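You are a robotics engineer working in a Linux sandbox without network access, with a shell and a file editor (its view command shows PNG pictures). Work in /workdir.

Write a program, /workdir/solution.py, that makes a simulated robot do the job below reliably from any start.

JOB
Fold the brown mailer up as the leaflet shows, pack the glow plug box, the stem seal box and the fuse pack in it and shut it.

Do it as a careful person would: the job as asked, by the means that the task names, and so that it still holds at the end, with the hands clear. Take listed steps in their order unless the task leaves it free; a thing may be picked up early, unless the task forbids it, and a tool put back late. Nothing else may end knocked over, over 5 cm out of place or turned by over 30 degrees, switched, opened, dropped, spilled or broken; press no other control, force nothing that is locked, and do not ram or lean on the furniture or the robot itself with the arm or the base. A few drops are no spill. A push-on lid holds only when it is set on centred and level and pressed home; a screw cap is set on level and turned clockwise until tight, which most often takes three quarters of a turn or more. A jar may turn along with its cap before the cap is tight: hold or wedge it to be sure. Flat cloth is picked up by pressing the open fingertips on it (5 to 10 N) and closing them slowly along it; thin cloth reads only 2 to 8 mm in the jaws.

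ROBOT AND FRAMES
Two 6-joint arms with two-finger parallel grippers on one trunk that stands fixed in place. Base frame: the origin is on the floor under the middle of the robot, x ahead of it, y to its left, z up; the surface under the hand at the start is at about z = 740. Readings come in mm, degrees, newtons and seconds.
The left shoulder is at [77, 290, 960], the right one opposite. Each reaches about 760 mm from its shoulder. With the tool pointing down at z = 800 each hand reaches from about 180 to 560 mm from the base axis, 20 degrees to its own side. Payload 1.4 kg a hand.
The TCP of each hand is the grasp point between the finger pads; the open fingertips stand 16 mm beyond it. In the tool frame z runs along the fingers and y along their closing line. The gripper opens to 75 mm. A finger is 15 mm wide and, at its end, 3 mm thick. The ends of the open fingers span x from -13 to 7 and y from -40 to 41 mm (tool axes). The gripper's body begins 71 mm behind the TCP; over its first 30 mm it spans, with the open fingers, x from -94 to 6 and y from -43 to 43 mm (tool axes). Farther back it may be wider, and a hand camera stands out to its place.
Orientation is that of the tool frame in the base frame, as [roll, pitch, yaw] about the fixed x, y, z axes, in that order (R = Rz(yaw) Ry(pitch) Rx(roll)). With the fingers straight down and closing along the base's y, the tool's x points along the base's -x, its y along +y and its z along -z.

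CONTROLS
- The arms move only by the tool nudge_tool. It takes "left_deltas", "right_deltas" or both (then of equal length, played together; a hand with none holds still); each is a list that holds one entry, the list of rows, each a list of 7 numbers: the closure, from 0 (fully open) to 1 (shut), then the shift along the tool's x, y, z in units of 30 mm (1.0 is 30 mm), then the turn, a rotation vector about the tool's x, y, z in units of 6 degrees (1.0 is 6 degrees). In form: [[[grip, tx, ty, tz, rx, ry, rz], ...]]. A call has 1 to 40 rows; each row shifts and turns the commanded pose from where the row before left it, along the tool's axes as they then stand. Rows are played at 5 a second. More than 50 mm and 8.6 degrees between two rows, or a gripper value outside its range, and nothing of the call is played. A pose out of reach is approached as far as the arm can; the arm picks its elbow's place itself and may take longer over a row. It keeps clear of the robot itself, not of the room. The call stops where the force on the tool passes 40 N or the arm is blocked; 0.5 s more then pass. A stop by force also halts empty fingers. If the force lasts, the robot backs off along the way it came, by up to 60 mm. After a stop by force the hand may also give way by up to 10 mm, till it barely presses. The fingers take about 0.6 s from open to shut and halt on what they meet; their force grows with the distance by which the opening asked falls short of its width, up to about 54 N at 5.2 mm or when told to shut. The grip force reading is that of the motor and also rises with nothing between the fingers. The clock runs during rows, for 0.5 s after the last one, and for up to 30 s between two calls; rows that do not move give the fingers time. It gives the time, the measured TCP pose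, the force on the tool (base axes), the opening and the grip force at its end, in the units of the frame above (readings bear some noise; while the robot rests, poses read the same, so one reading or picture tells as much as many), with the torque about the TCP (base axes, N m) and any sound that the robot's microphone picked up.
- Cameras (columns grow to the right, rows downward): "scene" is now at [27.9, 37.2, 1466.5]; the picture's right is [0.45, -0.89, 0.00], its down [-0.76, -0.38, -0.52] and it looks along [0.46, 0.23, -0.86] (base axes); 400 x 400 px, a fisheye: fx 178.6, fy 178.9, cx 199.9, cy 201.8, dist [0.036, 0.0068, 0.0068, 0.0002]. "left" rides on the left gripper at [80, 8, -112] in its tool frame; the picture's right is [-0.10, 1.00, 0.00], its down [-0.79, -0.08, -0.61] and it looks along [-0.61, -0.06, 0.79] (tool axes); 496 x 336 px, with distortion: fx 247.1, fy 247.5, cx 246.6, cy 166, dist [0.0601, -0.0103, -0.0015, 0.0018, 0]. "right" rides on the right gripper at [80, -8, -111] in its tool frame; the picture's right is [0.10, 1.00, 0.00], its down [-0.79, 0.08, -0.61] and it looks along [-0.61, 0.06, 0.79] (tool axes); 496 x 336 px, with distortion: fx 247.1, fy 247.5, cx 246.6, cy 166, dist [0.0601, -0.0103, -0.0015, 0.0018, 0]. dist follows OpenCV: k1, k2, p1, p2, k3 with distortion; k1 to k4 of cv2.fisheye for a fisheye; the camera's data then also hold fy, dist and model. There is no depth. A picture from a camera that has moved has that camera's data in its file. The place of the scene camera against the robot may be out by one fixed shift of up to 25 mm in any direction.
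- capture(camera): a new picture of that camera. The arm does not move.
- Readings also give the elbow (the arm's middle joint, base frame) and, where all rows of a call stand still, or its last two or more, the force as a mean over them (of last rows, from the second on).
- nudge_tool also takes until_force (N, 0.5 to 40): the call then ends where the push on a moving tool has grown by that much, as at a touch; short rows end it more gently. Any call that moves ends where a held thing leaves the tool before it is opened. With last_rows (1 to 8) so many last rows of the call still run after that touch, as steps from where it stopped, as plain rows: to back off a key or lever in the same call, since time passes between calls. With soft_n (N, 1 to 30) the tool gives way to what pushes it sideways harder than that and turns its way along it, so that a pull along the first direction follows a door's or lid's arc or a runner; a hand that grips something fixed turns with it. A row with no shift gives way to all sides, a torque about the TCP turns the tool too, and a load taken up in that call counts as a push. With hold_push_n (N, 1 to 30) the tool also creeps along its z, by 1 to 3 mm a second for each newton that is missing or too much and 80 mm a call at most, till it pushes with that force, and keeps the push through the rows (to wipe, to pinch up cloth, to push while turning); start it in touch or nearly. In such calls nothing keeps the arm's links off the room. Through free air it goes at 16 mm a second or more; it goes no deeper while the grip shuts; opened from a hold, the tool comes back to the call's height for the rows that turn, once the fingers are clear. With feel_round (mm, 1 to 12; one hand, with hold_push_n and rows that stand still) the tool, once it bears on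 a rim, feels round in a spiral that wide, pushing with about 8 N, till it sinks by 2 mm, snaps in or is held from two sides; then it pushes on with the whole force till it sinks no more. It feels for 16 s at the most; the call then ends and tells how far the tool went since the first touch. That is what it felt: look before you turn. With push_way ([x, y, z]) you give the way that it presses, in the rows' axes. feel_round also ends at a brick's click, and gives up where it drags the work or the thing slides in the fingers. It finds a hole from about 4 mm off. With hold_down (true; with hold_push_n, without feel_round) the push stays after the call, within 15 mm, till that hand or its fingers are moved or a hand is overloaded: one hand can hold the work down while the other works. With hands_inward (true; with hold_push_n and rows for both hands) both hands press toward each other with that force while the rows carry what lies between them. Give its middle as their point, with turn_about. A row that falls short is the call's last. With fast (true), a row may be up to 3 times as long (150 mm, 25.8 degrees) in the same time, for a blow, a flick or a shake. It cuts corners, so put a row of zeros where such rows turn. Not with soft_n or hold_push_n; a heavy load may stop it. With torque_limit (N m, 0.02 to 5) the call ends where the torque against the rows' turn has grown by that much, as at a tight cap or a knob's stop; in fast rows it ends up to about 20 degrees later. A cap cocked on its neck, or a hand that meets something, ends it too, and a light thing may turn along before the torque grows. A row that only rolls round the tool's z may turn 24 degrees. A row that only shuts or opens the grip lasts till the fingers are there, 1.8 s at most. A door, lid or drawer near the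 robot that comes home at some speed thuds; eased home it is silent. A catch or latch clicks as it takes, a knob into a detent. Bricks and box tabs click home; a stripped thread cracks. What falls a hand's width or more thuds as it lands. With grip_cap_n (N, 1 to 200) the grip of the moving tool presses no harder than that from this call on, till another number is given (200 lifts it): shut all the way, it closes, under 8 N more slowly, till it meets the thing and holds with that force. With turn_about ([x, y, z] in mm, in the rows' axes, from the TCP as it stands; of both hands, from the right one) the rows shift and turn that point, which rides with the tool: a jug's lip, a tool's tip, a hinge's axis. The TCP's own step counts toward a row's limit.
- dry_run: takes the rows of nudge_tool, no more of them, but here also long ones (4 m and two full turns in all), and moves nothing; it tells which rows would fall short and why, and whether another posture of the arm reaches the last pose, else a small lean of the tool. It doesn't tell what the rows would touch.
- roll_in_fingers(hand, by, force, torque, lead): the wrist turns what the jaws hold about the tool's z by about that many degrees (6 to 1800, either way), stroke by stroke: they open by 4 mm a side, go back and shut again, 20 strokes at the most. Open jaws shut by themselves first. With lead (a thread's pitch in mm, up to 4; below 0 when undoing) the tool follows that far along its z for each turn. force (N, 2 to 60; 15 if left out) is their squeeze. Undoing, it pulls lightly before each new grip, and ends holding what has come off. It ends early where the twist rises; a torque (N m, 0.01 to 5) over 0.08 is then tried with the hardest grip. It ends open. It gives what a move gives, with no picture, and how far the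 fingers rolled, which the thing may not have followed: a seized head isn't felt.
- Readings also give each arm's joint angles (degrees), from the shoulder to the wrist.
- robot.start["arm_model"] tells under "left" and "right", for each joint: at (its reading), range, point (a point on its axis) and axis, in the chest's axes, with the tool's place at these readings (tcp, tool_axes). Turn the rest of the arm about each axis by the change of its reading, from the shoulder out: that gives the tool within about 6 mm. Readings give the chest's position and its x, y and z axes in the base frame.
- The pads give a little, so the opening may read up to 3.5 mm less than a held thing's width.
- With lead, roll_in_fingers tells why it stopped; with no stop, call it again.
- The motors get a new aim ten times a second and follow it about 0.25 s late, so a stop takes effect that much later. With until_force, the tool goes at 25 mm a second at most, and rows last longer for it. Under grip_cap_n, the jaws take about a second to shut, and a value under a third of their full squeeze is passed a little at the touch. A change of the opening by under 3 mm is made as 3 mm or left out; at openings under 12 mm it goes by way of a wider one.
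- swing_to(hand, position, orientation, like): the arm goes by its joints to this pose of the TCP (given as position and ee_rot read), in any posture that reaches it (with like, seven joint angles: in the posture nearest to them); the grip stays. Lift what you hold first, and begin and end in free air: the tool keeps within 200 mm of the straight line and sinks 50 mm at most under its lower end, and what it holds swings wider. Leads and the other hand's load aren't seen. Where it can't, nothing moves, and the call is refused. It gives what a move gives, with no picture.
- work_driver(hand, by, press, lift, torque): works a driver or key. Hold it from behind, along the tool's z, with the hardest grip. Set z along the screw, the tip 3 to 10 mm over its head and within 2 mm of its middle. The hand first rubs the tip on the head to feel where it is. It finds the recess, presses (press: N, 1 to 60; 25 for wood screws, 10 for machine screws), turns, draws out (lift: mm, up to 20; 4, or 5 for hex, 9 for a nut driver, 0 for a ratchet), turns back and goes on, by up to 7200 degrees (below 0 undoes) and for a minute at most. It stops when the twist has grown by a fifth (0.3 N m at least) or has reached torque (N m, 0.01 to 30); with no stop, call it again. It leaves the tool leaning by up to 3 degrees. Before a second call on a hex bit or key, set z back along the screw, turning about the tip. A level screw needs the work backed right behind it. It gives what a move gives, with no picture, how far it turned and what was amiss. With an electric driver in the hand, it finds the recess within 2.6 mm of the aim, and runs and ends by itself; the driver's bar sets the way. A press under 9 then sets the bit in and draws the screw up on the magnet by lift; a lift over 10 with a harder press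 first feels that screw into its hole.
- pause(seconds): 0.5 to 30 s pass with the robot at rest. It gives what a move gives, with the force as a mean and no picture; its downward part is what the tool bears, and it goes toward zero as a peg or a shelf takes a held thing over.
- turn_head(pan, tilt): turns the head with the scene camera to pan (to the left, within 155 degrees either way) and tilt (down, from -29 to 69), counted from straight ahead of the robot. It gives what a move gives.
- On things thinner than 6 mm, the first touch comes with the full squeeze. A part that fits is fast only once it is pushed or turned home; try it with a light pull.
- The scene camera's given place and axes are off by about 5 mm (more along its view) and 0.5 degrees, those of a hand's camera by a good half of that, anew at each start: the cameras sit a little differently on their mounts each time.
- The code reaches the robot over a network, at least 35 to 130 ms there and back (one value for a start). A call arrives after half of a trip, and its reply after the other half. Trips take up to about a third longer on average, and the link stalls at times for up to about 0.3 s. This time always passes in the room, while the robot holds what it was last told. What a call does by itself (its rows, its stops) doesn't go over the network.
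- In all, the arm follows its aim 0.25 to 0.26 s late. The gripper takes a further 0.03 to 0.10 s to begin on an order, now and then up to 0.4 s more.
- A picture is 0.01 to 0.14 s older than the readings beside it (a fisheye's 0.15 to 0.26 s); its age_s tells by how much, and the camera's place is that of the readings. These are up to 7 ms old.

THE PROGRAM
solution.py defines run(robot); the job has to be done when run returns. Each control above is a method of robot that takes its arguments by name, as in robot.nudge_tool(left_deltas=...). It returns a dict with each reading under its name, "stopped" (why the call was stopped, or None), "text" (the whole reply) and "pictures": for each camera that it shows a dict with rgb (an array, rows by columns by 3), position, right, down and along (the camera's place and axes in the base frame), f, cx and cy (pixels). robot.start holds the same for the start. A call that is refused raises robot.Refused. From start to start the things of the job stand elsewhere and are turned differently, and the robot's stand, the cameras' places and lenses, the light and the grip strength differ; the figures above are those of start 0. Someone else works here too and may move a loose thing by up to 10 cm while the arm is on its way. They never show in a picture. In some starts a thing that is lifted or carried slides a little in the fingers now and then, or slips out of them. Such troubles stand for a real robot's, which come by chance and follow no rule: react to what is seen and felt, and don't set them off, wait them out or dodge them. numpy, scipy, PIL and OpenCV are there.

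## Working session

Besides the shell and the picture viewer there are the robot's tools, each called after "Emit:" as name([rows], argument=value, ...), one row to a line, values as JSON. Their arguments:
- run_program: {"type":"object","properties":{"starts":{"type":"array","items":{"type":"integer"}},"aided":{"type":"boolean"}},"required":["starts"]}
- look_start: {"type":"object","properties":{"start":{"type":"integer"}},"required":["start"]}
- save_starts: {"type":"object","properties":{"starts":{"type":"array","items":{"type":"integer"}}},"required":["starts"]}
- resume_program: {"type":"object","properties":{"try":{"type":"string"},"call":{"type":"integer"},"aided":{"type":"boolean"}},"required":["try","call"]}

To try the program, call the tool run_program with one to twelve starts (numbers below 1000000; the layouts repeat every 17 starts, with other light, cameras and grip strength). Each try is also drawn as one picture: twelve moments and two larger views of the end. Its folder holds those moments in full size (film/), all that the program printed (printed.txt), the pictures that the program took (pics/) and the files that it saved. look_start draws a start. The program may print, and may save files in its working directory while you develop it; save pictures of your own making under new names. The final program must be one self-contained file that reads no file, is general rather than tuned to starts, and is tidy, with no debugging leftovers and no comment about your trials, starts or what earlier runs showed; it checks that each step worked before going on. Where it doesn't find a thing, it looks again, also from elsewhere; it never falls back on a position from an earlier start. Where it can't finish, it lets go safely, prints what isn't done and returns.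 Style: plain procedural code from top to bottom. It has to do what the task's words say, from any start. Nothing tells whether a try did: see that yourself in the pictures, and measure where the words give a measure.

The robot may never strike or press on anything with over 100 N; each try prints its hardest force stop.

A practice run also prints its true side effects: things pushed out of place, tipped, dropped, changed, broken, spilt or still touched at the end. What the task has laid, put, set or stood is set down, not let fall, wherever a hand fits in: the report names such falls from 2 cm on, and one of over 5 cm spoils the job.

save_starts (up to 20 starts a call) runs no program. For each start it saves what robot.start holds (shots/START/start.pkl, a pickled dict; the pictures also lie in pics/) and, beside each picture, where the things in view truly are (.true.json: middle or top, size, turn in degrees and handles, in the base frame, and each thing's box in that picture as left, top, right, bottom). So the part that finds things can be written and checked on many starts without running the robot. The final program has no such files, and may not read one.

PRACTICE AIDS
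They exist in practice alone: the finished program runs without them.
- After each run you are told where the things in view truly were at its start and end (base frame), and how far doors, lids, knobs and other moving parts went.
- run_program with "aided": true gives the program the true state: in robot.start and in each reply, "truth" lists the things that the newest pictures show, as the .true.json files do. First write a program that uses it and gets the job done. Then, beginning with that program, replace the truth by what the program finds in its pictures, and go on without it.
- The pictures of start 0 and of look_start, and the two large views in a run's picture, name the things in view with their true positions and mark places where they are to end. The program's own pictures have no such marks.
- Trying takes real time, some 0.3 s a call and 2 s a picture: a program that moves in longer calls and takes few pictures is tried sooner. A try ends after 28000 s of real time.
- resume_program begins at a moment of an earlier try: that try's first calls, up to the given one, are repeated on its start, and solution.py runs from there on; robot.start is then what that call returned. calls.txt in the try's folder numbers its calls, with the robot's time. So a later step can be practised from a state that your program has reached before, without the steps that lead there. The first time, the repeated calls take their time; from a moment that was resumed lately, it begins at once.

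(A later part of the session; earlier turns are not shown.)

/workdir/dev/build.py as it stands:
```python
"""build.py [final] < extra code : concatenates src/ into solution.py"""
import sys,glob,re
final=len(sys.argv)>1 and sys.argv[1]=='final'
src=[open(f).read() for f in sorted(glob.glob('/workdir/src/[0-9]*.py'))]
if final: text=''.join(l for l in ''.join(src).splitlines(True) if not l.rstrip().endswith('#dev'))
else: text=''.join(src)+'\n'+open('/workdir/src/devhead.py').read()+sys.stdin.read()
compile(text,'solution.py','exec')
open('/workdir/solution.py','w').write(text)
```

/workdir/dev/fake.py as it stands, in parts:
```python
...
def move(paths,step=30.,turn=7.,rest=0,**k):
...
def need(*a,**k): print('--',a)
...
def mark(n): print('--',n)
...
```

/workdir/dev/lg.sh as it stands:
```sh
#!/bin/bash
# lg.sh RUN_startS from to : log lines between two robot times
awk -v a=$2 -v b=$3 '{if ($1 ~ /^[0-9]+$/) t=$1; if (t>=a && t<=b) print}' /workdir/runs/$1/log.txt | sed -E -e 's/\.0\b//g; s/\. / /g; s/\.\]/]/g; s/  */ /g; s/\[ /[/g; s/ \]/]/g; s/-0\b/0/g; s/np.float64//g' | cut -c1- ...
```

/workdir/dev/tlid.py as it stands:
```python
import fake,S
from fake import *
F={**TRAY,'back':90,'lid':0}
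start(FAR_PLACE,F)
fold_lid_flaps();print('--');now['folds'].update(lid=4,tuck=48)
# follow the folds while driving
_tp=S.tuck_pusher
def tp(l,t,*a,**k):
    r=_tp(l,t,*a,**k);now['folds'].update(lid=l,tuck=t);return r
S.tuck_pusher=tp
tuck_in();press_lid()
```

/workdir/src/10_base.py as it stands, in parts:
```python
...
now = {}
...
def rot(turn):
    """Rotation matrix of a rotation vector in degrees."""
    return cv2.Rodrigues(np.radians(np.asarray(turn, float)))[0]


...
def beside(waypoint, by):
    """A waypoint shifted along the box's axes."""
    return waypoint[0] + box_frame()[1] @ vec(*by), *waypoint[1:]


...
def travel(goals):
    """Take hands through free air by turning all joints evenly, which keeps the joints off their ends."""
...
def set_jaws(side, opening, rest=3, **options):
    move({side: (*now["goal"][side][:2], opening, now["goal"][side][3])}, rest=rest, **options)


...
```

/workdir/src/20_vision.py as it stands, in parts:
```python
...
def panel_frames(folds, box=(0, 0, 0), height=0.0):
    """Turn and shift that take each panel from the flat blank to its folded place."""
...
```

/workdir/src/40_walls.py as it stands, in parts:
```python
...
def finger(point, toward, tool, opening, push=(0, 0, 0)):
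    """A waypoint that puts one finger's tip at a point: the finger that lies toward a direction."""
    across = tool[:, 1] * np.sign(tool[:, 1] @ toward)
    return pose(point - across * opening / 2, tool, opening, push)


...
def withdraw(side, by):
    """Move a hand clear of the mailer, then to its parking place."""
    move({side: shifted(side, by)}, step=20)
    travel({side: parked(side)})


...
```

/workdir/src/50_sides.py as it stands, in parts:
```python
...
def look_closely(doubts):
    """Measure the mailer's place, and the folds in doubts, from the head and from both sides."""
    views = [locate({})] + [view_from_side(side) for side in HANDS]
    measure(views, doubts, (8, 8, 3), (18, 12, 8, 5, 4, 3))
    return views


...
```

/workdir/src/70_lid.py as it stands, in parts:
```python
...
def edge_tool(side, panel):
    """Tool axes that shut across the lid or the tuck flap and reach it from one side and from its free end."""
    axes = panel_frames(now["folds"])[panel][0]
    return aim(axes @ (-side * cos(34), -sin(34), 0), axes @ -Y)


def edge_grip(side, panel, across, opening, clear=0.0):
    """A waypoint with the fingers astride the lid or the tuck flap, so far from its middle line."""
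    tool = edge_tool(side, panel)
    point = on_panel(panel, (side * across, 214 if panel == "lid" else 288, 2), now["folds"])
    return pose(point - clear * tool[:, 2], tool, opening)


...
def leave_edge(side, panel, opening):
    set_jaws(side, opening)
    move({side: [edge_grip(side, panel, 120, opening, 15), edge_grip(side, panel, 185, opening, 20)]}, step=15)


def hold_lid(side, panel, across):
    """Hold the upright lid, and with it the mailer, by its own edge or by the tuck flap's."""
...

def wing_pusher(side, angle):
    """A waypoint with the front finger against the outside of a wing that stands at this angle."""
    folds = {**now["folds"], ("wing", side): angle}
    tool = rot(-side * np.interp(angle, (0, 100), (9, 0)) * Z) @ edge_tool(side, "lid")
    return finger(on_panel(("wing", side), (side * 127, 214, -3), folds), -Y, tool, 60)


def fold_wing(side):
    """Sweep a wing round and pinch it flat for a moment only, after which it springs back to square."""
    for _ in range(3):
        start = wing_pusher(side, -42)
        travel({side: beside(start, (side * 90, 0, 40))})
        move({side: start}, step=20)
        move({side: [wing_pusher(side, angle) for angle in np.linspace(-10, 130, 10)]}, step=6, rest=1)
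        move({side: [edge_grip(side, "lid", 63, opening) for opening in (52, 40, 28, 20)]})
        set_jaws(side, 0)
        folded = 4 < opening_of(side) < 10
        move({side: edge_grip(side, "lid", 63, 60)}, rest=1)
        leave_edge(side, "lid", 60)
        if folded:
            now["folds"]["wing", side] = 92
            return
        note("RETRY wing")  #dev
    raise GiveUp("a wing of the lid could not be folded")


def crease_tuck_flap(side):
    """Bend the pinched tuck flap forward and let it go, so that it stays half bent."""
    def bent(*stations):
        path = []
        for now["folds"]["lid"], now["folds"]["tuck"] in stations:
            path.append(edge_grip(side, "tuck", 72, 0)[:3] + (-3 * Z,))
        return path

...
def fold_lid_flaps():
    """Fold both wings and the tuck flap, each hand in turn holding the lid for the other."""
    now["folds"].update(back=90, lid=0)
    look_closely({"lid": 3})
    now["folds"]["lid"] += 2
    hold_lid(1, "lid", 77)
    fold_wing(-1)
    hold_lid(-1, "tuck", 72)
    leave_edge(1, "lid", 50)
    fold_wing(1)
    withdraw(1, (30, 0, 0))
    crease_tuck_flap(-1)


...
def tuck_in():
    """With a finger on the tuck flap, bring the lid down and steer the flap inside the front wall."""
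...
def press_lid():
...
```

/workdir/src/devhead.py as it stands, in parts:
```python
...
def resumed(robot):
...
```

Emit:
resume_program(try="062_start1750", call=510, aided=true)

```text
start 1750: the program crashed; ended at 1029 s after 47 calls; force stops 0; side effects: parts mailer flap is still touched; picture: runs/065_start1750/film.png
truly, at the start (base frame, mm): brown mailer middle [353.0, 68.0, 741.0], turned -115.0 degrees; glow plug box middle [404.0, 443.0, 748.0], turned -127.0 degrees; brown mailer inside top [356.0, 66.0, 743.0], turned -115.0 degrees; stem seal box middle [391.0, -429.0, 748.0], turned -172.0 degrees; fuse pack middle [419.0, -292.0, 748.0], turned 106.0 degrees; brown mailer right inner wall middle [259.0, -130.0, 741.0], turned to 0.0 degrees (shut 90.0, open 0.0); brown mailer front wall middle [265.0, 110.0, 741.0], turned to 0.0 degrees (shut 90.0, open 0.0); brown mailer right wall top middle [275.0, -95.0, 741.0], turned to 0.0 degrees (shut 90.0, open 0.0); brown mailer left front ear middle [320.0, 225.0, 741.0], turned to -0.0 degrees (shut 90.0, open 0.0); brown mailer right outer wall middle [293.0, -59.0, 741.0], turned to 0.0 degrees (shut 90.0, open 0.0); brown mailer right back ear middle [385.0, -89.0, 741.0], turned to 0.0 degrees (shut 90.0, open 0.0); brown mailer left outer wall middle [413.0, 194.0, 741.0], turned to 0.0 degrees (shut 90.0, open 0.0); brown mailer left wall top middle [430.0, 230.0, 741.0], turned to 0.0 degrees (shut 90.0, open 0.0); brown mailer right front ear middle [211.0, -6.0, 741.0], turned to -0.0 degrees (shut 90.0, open 0.0); brown mailer back wall middle [441.0, 25.0, 741.0], turned to -0.0 degrees (shut 90.0, open 0.0); brown mailer right lid wing middle [477.0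, -124.0, 741.0], turned to 0.0 degrees (shut 90.0, open 0.0)
truly, at the end (base frame, mm): brown mailer middle [400.0, 7.0, 741.0], turned -95.0 degrees; glow plug box middle [402.0, 0.0, 768.0], turned 86.0 degrees; brown mailer inside top [404.0, 6.0, 743.0], turned -95.0 degrees; stem seal box middle [399.0, 31.0, 751.0], turned 178.0 degrees; fuse pack middle [397.0, -31.0, 751.0], turned 178.0 degrees; brown mailer tuck flap middle [453.0, 2.0, 967.0], turned to 3.7 degrees (shut 90.0, open 0.0); brown mailer left lid wing middle [438.0, 94.0, 874.0], turned to 93.5 degrees (shut 90.0, open 0.0); brown mailer right lid wing middle [443.0, -116.0, 874.0], turned to 11.0 degrees (shut 90.0, open 0.0); brown mailer lid middle [458.0, 2.0, 874.0], turned to 1.3 degrees (shut 90.0, open 0.0); brown mailer right wall top middle [391.0, -93.0, 814.0], turned to 90.7 degrees (shut 90.0, open 0.0); brown mailer left wall top middle [408.0, 107.0, 814.0], turned to 91.1 degrees (shut 90.0, open 0.0); brown mailer right back ear middle [425.0, -96.0, 776.0], turned to 89.6 degrees (shut 90.0, open 0.0); brown mailer right outer wall middle [391.0, -96.0, 778.0], turned to 89.6 degrees (shut 90.0, open 0.0); brown mailer right inner wall middle [392.0, -89.0, 778.0], turned to 88.7 degrees (shut 90.0, open 0.0); brown mailer left inner wall middle [408.0, 103.0, 778.0], turned to 88.3 degrees (shut 90.0, open 0.0); brown mailer left outer wall middle [408.0, 110.0, 778.0], turned to 89.6 degrees (shut 90.0, open 0.0)
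truly, parts that move: brown mailer right inner wall turns from 90 (shut) to 0 (open) degrees: 0 at the start, 0 to 88.7 on the way, 88.7 at the end; brown mailer front wall turns from 90 (shut) to 0 (open) degrees: 0 at the start, 0 to 89.4 on the way, 89.4 at the end; brown mailer right wall top turns from 90 (shut) to 0 (open) degrees: 0 at the start, 0 to 90.9 on the way, 90.7 at the end; brown mailer left front ear turns from 90 (shut) to 0 (open) degrees: -0 at the start, -0 to 89.6 on the way, 89.6 at the end; brown mailer right outer wall turns from 90 (shut) to 0 (open) degrees: 0 at the start, 0 to 89.6 on the way, 89.6 at the end; brown mailer right back ear turns from 90 (shut) to 0 (open) degrees: 0 at the start, 0 to 89.6 on the way, 89.6 at the end; brown mailer left outer wall turns from 90 (shut) to 0 (open) degrees: 0 at the start, 0 to 89.6 on the way, 89.6 at the end; brown mailer left wall top turns from 90 (shut) to 0 (open) degrees: 0 at the start, 0 to 91.3 on the way, 91.1 at the end
Traceback (most recent call last):
  File "solution.py", line 1699, in run
    fold_lid_flaps(); need("flaps")
    ~~~~~~~~~~~~~~^^
  File "solution.py", line 1588, in fold_lid_flaps
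    fold_wing(1)
    ~~~~~~~~~^^^
  File "solution.py", line 1561, in fold_wing
    raise GiveUp("a wing of the lid could not be folded")
<run_path>.GiveUp: a wing of the lid could not be folded
```

```bash
cd /workdir && dev/lg.sh 065_start1750 930 1140 | cut -c1-150 | head -24
```

```text
939 pinch_edge r[75 58 157] e[-2 -1 3] F[-1 -2 0] o66 box(419,7,-94) B=89 Lw=-1 Lt=91 lid=-1 Rbe=90 Rfe=90 Ri=89 Ro=90 Rt=91
941 pinch_edge r[75 58 157] e[-2 0 3] F[-1 -2 -4] o2 box(420,6,-93) B=90 lid=2
942 hold_lid r[75 50 157] e[-2 -2 3] F[0 -3 -3] o2 lid=6
951 fold_wing l[-120 101 158] e[0 -6 -2] F[1 -5 1] o60 Lbe=90 Lw=0
956 fold_wing l[-74 47 154] e[-1 -5 1] F[3 5 -1] o60 box(421,6,-93) Li=88 Lw=120 Lo=90 lid=5
958 fold_wing l[-64 46 152] e[-1 -5 -1] F[1 -4 0] o20 box(423,6,-94) Lw=149
960 fold_wing l[-64 49 152] e[-1 -3 -1] F[1 -2 0] o6 box(421,6,-93) Lw=172 lid=6
962 fold_wing l[-65 49 152] e[-2 -3 -1] F[1 -2 0] o60 box(422,6,-93) Lw=134
963 leave_edge l[-65 49 152] e[-2 -3 -1] F[0 -2 0] o60 
966 leave_edge l[-200 51 166] e[1 1 2] F[-1 5 -1] o60 B=91 Lw=94
970 pinch_edge l[-71 38 226] e[1 -5 -1] F[1 -5 1] o66 
972 pinch_edge l[-72 41 226] e[0 -1 -1] F[0 -5 0] o2 box(421,6,-93)
973 hold_lid l[-72 41 226] e[0 -1 -1] F[0 -5 1] o2 
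975 leave_edge r[75 51 154] e[-2 0 1] F[-1 0 1] o50 box(421,7,-93)
978 leave_edge r[200 53 164] e[-2 3 -1] F[1 5 -1] o50 
981 fold_wing r[119 104 161] e[-1 -4 1] F[1 0 -2] o60 box(420,7,-93)
986 fold_wing r[80 63 152] e[7 11 -1] F[-10 -2 -2] o60 box(402,15,-96) lid=3 Rw=23 tuck=1
988 fold_wing r[65 58 153] e[2 6 0] F[-4 -2 -2] o19 box(402,12,-96) lid=2 Rw=14 tuck=3
989 fold_wing r[63 55 154] e[0 4 0] F[0 2 -1] o0 box(403,10,-94) Rw=9 tuck=4
991 fold_wing r[64 62 158] e[1 11 4] F[-4 -5 -2] o60 box(405,11,-99) lid=8 Rw=22 tuck=-4
992 leave_edge r[64 62 158] e[1 11 4] F[-4 -6 -1] o60 
995 leave_edge r[202 53 162] e[0 3 -3] F[2 4 0] o60 box(401,6,-95) lid=2 Rw=10 tuck=3
RETRY wing
998 fold_wing r[117 103 161] e[-2 -5 1] F[0 0 -2] o60 
```

```bash
cd /workdir && sed -i 's/214 if panel == "lid" else 288/214 if panel == "lid" else 294/; s/hold_lid(-1, "tuck", 72)/hold_lid(-1, "tuck", 50)/; s/edge_grip(side, "tuck", 72, 0)/edge_grip(side, "tuck", 50, 0)/' src/70_lid.py && (cd dev && python3 tlid.py | uniq | grep "crease\|pinch_edge") ; python3 dev/build.py <<'E'
def run(robot):
    resumed(robot)
    now["folds"].update(back=90, lid=0)
    look_closely({"lid": 3})
    now["folds"]["lid"] += 2
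    hold_lid(1, "lid", 77)
    fold_wing(-1)
    hold_lid(-1, "tuck", 50)
    leave_edge(1, "lid", 50)
    mark("handle")
    side=1
    start = wing_pusher(side, -42)
    travel({side: beside(start, (side * 90, 0, 40))})
    move({side: start}, step=20)
    for angle in np.linspace(-10, 130, 10): move({side: wing_pusher(side, angle), -1: now["goal"][-1]}, step=6)
E
```

```text
pinch_edge:21  r wing+:4body
pinch_edge:20  l m8j3
crease_tuck_flap:78  l m5j3 tuck:0fin+
crease_tuck_flap:80  l m5j3 tuck:0fin-
```

Emit:
resume_program(try="062_start1750", call=510, aided=true)

```text
start 1750: the program ran to its end; ended at 992 s after 36 calls; force stops 0; side effects: parts mailer flap is still touched; parts mailer right dust is still touched; picture: runs/066_start1750/film.png
truly, at the start (base frame, mm): brown mailer middle [353.0, 68.0, 741.0], turned -115.0 degrees; glow plug box middle [404.0, 443.0, 748.0], turned -127.0 degrees; brown mailer inside top [356.0, 66.0, 743.0], turned -115.0 degrees; stem seal box middle [391.0, -429.0, 748.0], turned -172.0 degrees; fuse pack middle [419.0, -292.0, 748.0], turned 106.0 degrees; brown mailer right inner wall middle [259.0, -130.0, 741.0], turned to 0.0 degrees (shut 90.0, open 0.0); brown mailer front wall middle [265.0, 110.0, 741.0], turned to 0.0 degrees (shut 90.0, open 0.0); brown mailer right wall top middle [275.0, -95.0, 741.0], turned to 0.0 degrees (shut 90.0, open 0.0); brown mailer left front ear middle [320.0, 225.0, 741.0], turned to -0.0 degrees (shut 90.0, open 0.0); brown mailer right outer wall middle [293.0, -59.0, 741.0], turned to 0.0 degrees (shut 90.0, open 0.0); brown mailer right back ear middle [385.0, -89.0, 741.0], turned to 0.0 degrees (shut 90.0, open 0.0); brown mailer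 left outer wall middle [413.0, 194.0, 741.0], turned to 0.0 degrees (shut 90.0, open 0.0); brown mailer left wall top middle [430.0, 230.0, 741.0], turned to 0.0 degrees (shut 90.0, open 0.0); brown mailer right front ear middle [211.0, -6.0, 741.0], turned to -0.0 degrees (shut 90.0, open 0.0); brown mailer back wall middle [441.0, 25.0, 741.0], turned to -0.0 degrees (shut 90.0, open 0.0); brown mailer right lid wing middle [477.0, -124.0, 741.0], turned to 0.0 degrees (shut 90.0, open 0.0)
truly, at the end (base frame, mm): brown mailer middle [414.0, 9.0, 741.0], turned -94.0 degrees; glow plug box middle [417.0, 5.0, 768.0], turned 86.0 degrees; brown mailer inside top [418.0, 9.0, 743.0], turned -94.0 degrees; stem seal box middle [415.0, 36.0, 751.0], turned 177.0 degrees; fuse pack middle [413.0, -25.0, 751.0], turned 177.0 degrees; brown mailer right lid wing middle [443.0, -68.0, 872.0], turned to 129.2 degrees (shut 90.0, open 0.0); brown mailer tuck flap middle [460.0, 6.0, 966.0], turned to 2.0 degrees (shut 90.0, open 0.0); brown mailer lid middle [469.0, 5.0, 874.0], turned to 4.0 degrees (shut 90.0, open 0.0); brown mailer right wall top middle [408.0, -91.0, 814.0], turned to 90.8 degrees (shut 90.0, open 0.0); brown mailer left lid wing middle [448.0, 97.0, 872.0], turned to 93.4 degrees (shut 90.0, open 0.0); brown mailer right back ear middle [441.0, -93.0, 776.0], turned to 89.6 degrees (shut 90.0, open 0.0); brown mailer right inner wall middle [408.0, -87.0, 778.0], turned to 88.6 degrees (shut 90.0, open 0.0); brown mailer right outer wall middle [408.0, -94.0, 778.0], turned to 89.6 degrees (shut 90.0, open 0.0); brown mailer back wall middle [475.0, 5.0, 778.0], turned to 91.0 degrees (shut 90.0, open 0.0); brown mailer left wall top middle [421.0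, 109.0, 814.0], turned to 91.2 degrees (shut 90.0, open 0.0); brown mailer front wall middle [353.0, 13.0, 778.0], turned to 89.5 degrees (shut 90.0, open 0.0)
truly, parts that move: brown mailer right inner wall turns from 90 (shut) to 0 (open) degrees: 0 at the start, 0 to 88.6 on the way, 88.6 at the end; brown mailer front wall turns from 90 (shut) to 0 (open) degrees: 0 at the start, 0 to 89.5 on the way, 89.5 at the end; brown mailer right wall top turns from 90 (shut) to 0 (open) degrees: 0 at the start, 0 to 90.9 on the way, 90.8 at the end; brown mailer left front ear turns from 90 (shut) to 0 (open) degrees: -0 at the start, -0 to 89.6 on the way, 89.6 at the end; brown mailer right outer wall turns from 90 (shut) to 0 (open) degrees: 0 at the start, 0 to 89.6 on the way, 89.6 at the end; brown mailer right back ear turns from 90 (shut) to 0 (open) degrees: 0 at the start, 0 to 89.6 on the way, 89.6 at the end; brown mailer left outer wall turns from 90 (shut) to 0 (open) degrees: 0 at the start, 0 to 89.6 on the way, 89.6 at the end; brown mailer left wall top turns from 90 (shut) to 0 (open) degrees: 0 at the start, 0 to 91.3 on the way, 91.2 at the end
```

```bash
cd /workdir && dev/lg.sh 066_start1750 968 1140 | cut -c1-190 | head -24; grep pause runs/066_start1750/calls.txt | tail -1
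```

```text
970 pinch_edge l[-49 37 233] e[1 -4 0] F[0 -5 0] o66 F=89
972 pinch_edge l[-50 41 232] e[0 -1 0] F[-1 -6 0] o2 box(421,6,-93) lid=6 tuck=1
973 hold_lid l[-50 41 232] e[0 -1 0] F[-1 -4 0] o2 
975 leave_edge r[76 50 154] e[-1 -1 1] F[0 1 0] o50 F=90
978 leave_edge r[200 51 163] e[-2 1 -2] F[2 3 -1] o50 
=== MARK handle t 978.7 (421,6,-93) B=91 Lw=93 Lo=90 Lt=91 lid=6 Rbe=90 Ri=89 Ro=90 Rt=91 Lbe=90 Li=88 F=90 own [421 8 -94]
982 run r[118 104 161] e[-2 -4 1] F[0 0 -1] o60 
983 run r[129 93 156] e[-1 1 -2] F[0 -3 1] o60 l[-50 41 232] e[0 -1 0] F[1 -3 0] o2 Rw=4
984 run r[131 85 155] e[-1 3 -2] F[0 -3 0] o60 l[-50 41 232] e[0 -1 0] F[1 -2 0] o2 box(420,6,-93) Rw=9
985 run r[130 78 154] e[0 5 -2] F[0 -5 1] o60 l[-49 40 233] e[1 -1 0] F[0 -2 0] o2 Rw=13 tuck=0
986 run r[127 70 154] e[1 6 -1] F[-2 -5 0] o60 l[-49 40 233] e[1 -2 0] F[1 -2 1] o2 box(419,7,-94) Rw=18
987 run r[121 66 153] e[2 10 -1] F[-4 -6 1] o60 l[-50 38 233] e[0 -4 0] F[1 -2 0] o2 box(416,8,-94)
988 run r[114 61 152] e[3 10 -1] F[-5 -3 1] o60 l[-50 37 233] e[0 -5 0] F[3 -1 -1] o2 box(414,9,-95) Rw=30
989 run r[103 54 152] e[2 7 -1] F[-4 -5 0] o60 l[-50 37 233] e[0 -5 0] F[3 -2 -1] o2 lid=5 Rw=65
990 run r[93 52 150] e[2 5 -3] F[-3 3 -1] o60 l[-50 38 233] e[0 -4 0] F[4 -1 -1] o2 box(414,9,-94) Rw=93 tuck=1
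991 run r[83 47 151] e[1 -2 -2] F[-3 4 -1] o60 l[-50 38 233] e[0 -3 0] F[3 -2 0] o2 lid=4 Rw=112 tuck=2
992 run r[74 50 151] e[1 -3 -3] F[-3 5 -1] o60 l[-50 39 233] e[0 -3 0] F[2 -2 0] o2 Rw=129
534 978.7 s pause
```

```bash
cd /workdir && python3 - <<'E'
s=open('/workdir/src/70_lid.py').read()
a=s.index("def wing_pusher");b=s.index("def fold_wing")
s=s[:a]+'''def wing_pusher(side, angle):
    """A waypoint with the front finger against the outside of a wing that stands at this angle."""
    axes, shift = panel_frames({**now["folds"], ("wing", side): angle})["wing", side]
    tool = rot(-side * np.interp(angle, (0, 100), (9, 0)) * Z) @ edge_tool(side, "lid")
    force = np.interp(angle, (-20, 10, 90, 130), (0, 4, 4, 2))
    return finger(axes @ (side * 134, 214, -3) + shift, -Y, tool, 70, force * axes[:, 2])


'''+s[b:]
s=s.replace("wing_pusher(side, -42)","wing_pusher(side, -36)").replace("for opening in (52, 40, 28, 20)","for opening in (60, 46, 32, 20)")
s=s.replace('''        move({side: edge_grip(side, "lid", 63, 60)}, rest=1)
''','')
open('/workdir/src/70_lid.py','w').write(s)
E
python3 dev/build.py <<'E'
def run(robot):
    resumed(robot)
    side=1
    start = wing_pusher(side, -36)
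    travel({side: beside(start, (side * 90, 0, 40))})
    move({side: start}, step=20)
    for angle in np.linspace(-10, 130, 10): move({side: wing_pusher(side, angle)}, step=6)
    move({side: [edge_grip(side, "lid", 63, opening) for opening in (60, 46, 32, 20)]})
    set_jaws(side, 0)
    leave_edge(side, "lid", 60)
    now["folds"]["wing", side] = 92
    withdraw(1, (30, 0, 0))
    crease_tuck_flap(-1); need("flaps")
    tuck_in(); mark("tucked"); press_lid(); need("shut")
E
```

```text
(no output)
```

Emit:
resume_program(try="066_start1750", call=534, aided=true)

```text
start 1750: the program ran to its end; ended at 1116 s after 69 calls; force stops 0; side effects: none; picture: runs/067_start1750/film.png
truly, at the start (base frame, mm): brown mailer middle [353.0, 68.0, 741.0], turned -115.0 degrees; glow plug box middle [404.0, 443.0, 748.0], turned -127.0 degrees; brown mailer inside top [356.0, 66.0, 743.0], turned -115.0 degrees; stem seal box middle [391.0, -429.0, 748.0], turned -172.0 degrees; fuse pack middle [419.0, -292.0, 748.0], turned 106.0 degrees; brown mailer right inner wall middle [259.0, -130.0, 741.0], turned to 0.0 degrees (shut 90.0, open 0.0); brown mailer front wall middle [265.0, 110.0, 741.0], turned to 0.0 degrees (shut 90.0, open 0.0); brown mailer right wall top middle [275.0, -95.0, 741.0], turned to 0.0 degrees (shut 90.0, open 0.0); brown mailer left front ear middle [320.0, 225.0, 741.0], turned to -0.0 degrees (shut 90.0, open 0.0); brown mailer right outer wall middle [293.0, -59.0, 741.0], turned to 0.0 degrees (shut 90.0, open 0.0); brown mailer right back ear middle [385.0, -89.0, 741.0], turned to 0.0 degrees (shut 90.0, open 0.0); brown mailer left outer wall middle [413.0, 194.0, 741.0], turned to 0.0 degrees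 (shut 90.0, open 0.0); brown mailer left wall top middle [430.0, 230.0, 741.0], turned to 0.0 degrees (shut 90.0, open 0.0); brown mailer right front ear middle [211.0, -6.0, 741.0], turned to -0.0 degrees (shut 90.0, open 0.0); brown mailer back wall middle [441.0, 25.0, 741.0], turned to -0.0 degrees (shut 90.0, open 0.0); brown mailer right lid wing middle [477.0, -124.0, 741.0], turned to 0.0 degrees (shut 90.0, open 0.0)
truly, at the end (base frame, mm): brown mailer middle [418.0, 126.0, 741.0], turned -64.0 degrees; glow plug box middle [422.0, 119.0, 768.0], turned 115.0 degrees; brown mailer inside top [422.0, 128.0, 743.0], turned -64.0 degrees; stem seal box middle [405.0, 145.0, 751.0], turned -153.0 degrees; brown mailer left lid wing middle [389.0, 213.0, 858.0], turned to 92.8 degrees (shut 90.0, open 0.0); brown mailer left wall top middle [375.0, 216.0, 814.0], turned to 90.8 degrees (shut 90.0, open 0.0); brown mailer left outer wall middle [374.0, 219.0, 778.0], turned to 89.6 degrees (shut 90.0, open 0.0); brown mailer tuck flap middle [399.0, 117.0, 927.0], turned to 58.2 degrees (shut 90.0, open 0.0); brown mailer lid middle [451.0, 142.0, 869.0], turned to 24.1 degrees (shut 90.0, open 0.0)
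truly, parts that move: brown mailer right inner wall turns from 90 (shut) to 0 (open) degrees: 0 at the start, 0 to 88.9 on the way, 88.9 at the end; brown mailer front wall turns from 90 (shut) to 0 (open) degrees: 0 at the start, 0 to 89.6 on the way, 89.6 at the end; brown mailer right wall top turns from 90 (shut) to 0 (open) degrees: 0 at the start, 0 to 90.9 on the way, 90.4 at the end; brown mailer left front ear turns from 90 (shut) to 0 (open) degrees: -0 at the start, -0 to 89.6 on the way, 89.6 at the end; brown mailer right outer wall turns from 90 (shut) to 0 (open) degrees: 0 at the start, 0 to 89.6 on the way, 89.6 at the end; brown mailer right back ear turns from 90 (shut) to 0 (open) degrees: 0 at the start, 0 to 0 on the way, 0 at the end; brown mailer left outer wall turns from 90 (shut) to 0 (open) degrees: 0 at the start, 0 to 89.6 on the way, 89.6 at the end; brown mailer left wall top turns from 90 (shut) to 0 (open) degrees: 0 at the start, 0 to 91.3 on the way, 90.8 at the end
```

```bash
cd /workdir && dev/lg.sh 067_start1750 968 1240 | cut -c1-190 | head -60; grep pause runs/067_start1750/calls.txt | tail -4
```

```text
982 run r[127 110 163] e[-2 -4 1] F[0 0 -2] o70 box(421,6,-93) B=91 F=90 Li=88 Lw=93 Lt=91 lid=6 Rt=91 tuck=1
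983 run r[136 97 155] e[-2 -1 -4] F[-1 -5 1] o70 Rw=2
984 run r[137 86 154] e[-2 -1 -4] F[0 -5 1] o70 box(420,6,-93) Rw=10
985 run r[135 75 154] e[-2 -1 -2] F[0 -3 1] o70 box(417,6,-94) Rw=14
986 run r[131 65 153] e[-1 0 -2] F[-4 -6 1] o70 box(416,6,-94) Rw=24 tuck=0
987 run r[122 56 152] e[-2 0 -2] F[-3 -5 1] o70 box(416,7,-94) Rw=44
988 run r[112 49 152] e[-2 -1 -1] F[-3 -5 1] o70 lid=5 Rw=64 tuck=1
990 run r[100 47 155] e[-2 1 3] F[-2 4 -1] o70 Rw=83
991 run r[87 45 156] e[-3 0 3] F[-2 4 -1] o70 box(416,8,-94) Rw=103
992 run r[77 45 157] e[-2 -2 4] F[-2 1 -1] o70 Rw=118
993 run r[67 51 157] e[-1 -1 3] F[-2 5 -1] o70 Rw=134
995 run r[61 49 155] e[-2 -2 2] F[-1 -1 -1] o20 box(418,7,-93) lid=4 Rw=165 tuck=2
996 run r[62 49 155] e[-1 -3 2] F[-2 5 0] o6 box(420,8,-93) lid=5 Rw=172
998 leave_edge r[61 51 156] e[-2 0 3] F[0 3 -1] o60 Rw=142
1001 leave_edge r[201 55 162] e[-1 5 -3] F[2 4 -1] o60 box(420,7,-93) Rw=93
1010 crease_tuc l[-50 13 195] e[0 -4 1] F[0 1 -5] o2 box(422,6,-94) B=90 lid=4 tuck=83
1019 crease_tuc l[-50 21 218] e[0 -1 0] F[0 -1 0] o2 box(419,6,-92) lid=2 tuck=51
1020 leave_edge l[-51 19 211] e[-1 -3 -7] F[0 1 2] o30 lid=1 tuck=47
1023 leave_edge l[-202 16 225] e[0 3 1] F[-2 3 -2] o30 
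=== MARK flaps t 1028.9 (419,6,-92) B=90 F=90 Li=88 Lw=93 Lt=91 Rw=93 Rt=91 tuck=47 own [421 8 -94]
1036 tuck_in r[4 23 228] e[-1 -1 -1] F[3 -4 -1] o0 lid=2 tuck=48
1042 tuck_in r[6 -73 149] e[1 -1 -2] F[2 -2 -1] o0 B=91 lid=41 tuck=67
1051 tuck_in l[-2 70 37] e[-2 -1 -5] F[-1 -7 1] o0 box(418,6,-92) tuck=68
1052 tuck_in r[6 -73 149] e[1 0 -2] F[1 0 -2] o0 l[-2 70 37] e[-2 2 -5] F[-1 -8 1] o0 
1053 tuck_in r[7 -74 140] e[2 -2 -2] F[0 0 -3] o0 l[-1 69 38] e[-1 1 -4] F[-1 -8 1] o0 lid=43 tuck=72
1055 tuck_in r[7 -71 130] e[2 -3 -3] F[-1 2 -4] o0 l[-1 69 39] e[-1 1 -3] F[0 -8 0] o0 lid=44 tuck=81
1056 tuck_in r[8 -65 123] e[3 -1 -1] F[-2 2 -4] o0 l[0 68 41] e[0 0 -1] F[1 -2 0] o0 tuck=91
1058 tuck_in r[8 -56 117] e[3 2 -1] F[-3 4 -4] o0 l[0 67 41] e[0 -1 -1] F[0 -2 0] o0 tuck=103
1059 tuck_in r[7 -48 114] e[2 3 3] F[-1 2 -4] o0 l[-1 66 42] e[-1 -2 0] F[0 -4 -3] o0 box(419,6,-92) lid=42 tuck=113
1060 tuck_in r[6 -39 110] e[1 4 2] F[-3 2 -2] o0 l[-2 57 41] e[-2 -11 -1] F[0 -5 0] o0 box(410,6,-90) lid=25 tuck=61
1062 tuck_in r[5 -39 107] e[0 7 6] F[1 0 -2] o0 l[-2 55 42] e[-2 -13 0] F[2 6 -1] o0 box(409,6,-90)
1063 tuck_in r[4 -41 98] e[-1 6 5] F[0 0 -3] o0 l[-2 55 43] e[-2 -13 1] F[1 5 0] o0 
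1064 tuck_in r[3 -45 89] e[-2 7 5] F[1 0 -2] o0 l[-2 55 42] e[-2 -13 0] F[-1 -3 -1] o0 
1065 tuck_in r[4 -49 78] e[-1 6 4] F[-1 0 -2] o0 l[-1 56 43] e[-1 -12 1] F[2 6 0] o0 box(408,6,-89)
1068 tuck_in r[1 -79 88] e[-4 2 0] F[3 -1 2] o0 l[0 79 42] e[0 -4 0] F[-1 -4 0] o0 
1072 tuck_in r[12 -12 136] e[-3 7 4] F[-3 3 0] o0 l[-167 67 65] e[3 -1 -2] F[0 -1 2] o0 box(419,2,-87) B=88 lid=9 tuck=59
=== MARK tucked t 1077.6 (420,2,-87) B=88 F=90 Li=88 Lw=93 Lt=91 lid=11 Rw=93 Rt=91 tuck=61 own [421 8 -94]
1082 press_lid r[14 -35 81] e[-1 1 2] F[0 2 -3] o0 lid=19 tuck=98
1088 press_lid r[15 -35 69] e[0 1 1] F[-2 1 -4] o0 box(422,2,-86) lid=23 tuck=106
1090 press_lid r[13 -35 107] e[-2 1 -1] F[1 0 2] o0 box(426,3,-86) B=89 lid=19 tuck=72
1092 press_lid r[92 -31 139] e[-3 5 1] F[2 -2 0] o0 tuck=61
moved [420.6 7.6 -93.6] [428.6 3.6 -87.6]
measured [424.9 5 -87] {} 21 of 159
measured [426.7 1.4 -84.6] {} 155 of 410
peek box(441,-52,-73) B=90 F=90 Lfe=90 Li=88 Lw=93 Lo=90 Lt=91 Ri=89 Rw=92 Ro=90 Rt=91 tuck=56
peek box(418,126,-64) B=90 F=90 Lfe=90 Li=89 Lw=93 Lt=91 lid=32 Rw=92 Ro=90 Rt=90 tuck=58
=== MARK shut t 1115.5 (418,126,-64) B=90 F=90 Li=89 Lw=93 Lt=91 lid=24 Rw=92 Rt=90 tuck=58 Lfe=90 Lo=90 Ri=89 Ro=90 own [427 1 -85]
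554 1016.1 s pause
561 1028.9 s pause
581 1077.6 s pause
603 1115.5 s pause
```

```bash
cd /workdir; ls src dev; wc -l src/*
```

```text
dev:
S.py
build.py
cam.py
chk.py
exp_peel.py
fake.py
fit1.py
fit2.py
fit3.py
fit4.py
fitk.py
full.py
items.py
keepout.py
kin.py
last.sh
lg.sh
lib0.py
lib1.py
maps.py
mk.sh
mont.py
row.py
seat.py
sum.sh
t.py
t1.py
tall.py
tcal.py
tcal2.py
tcal3.py
tcal4.py
tcal5.py
tcart.py
tfree.py
tgrip.py
thook.py
tlid.py
tloc.py
tpack.py
troom.py
tv.py
tviews.py
vis.py

src:
10_base.py
20_vision.py
25_cartons.py
30_steps.py
35_carry.py
37_room.py
40_walls.py
50_sides.py
60_pack.py
70_lid.py
devhead.py
  310 src/10_base.py
  373 src/20_vision.py
   81 src/25_cartons.py
   85 src/30_steps.py
   87 src/35_carry.py
  151 src/37_room.py
  154 src/40_walls.py
  224 src/50_sides.py
   29 src/60_pack.py
  144 src/70_lid.py
   57 src/devhead.py
 1695 total
```

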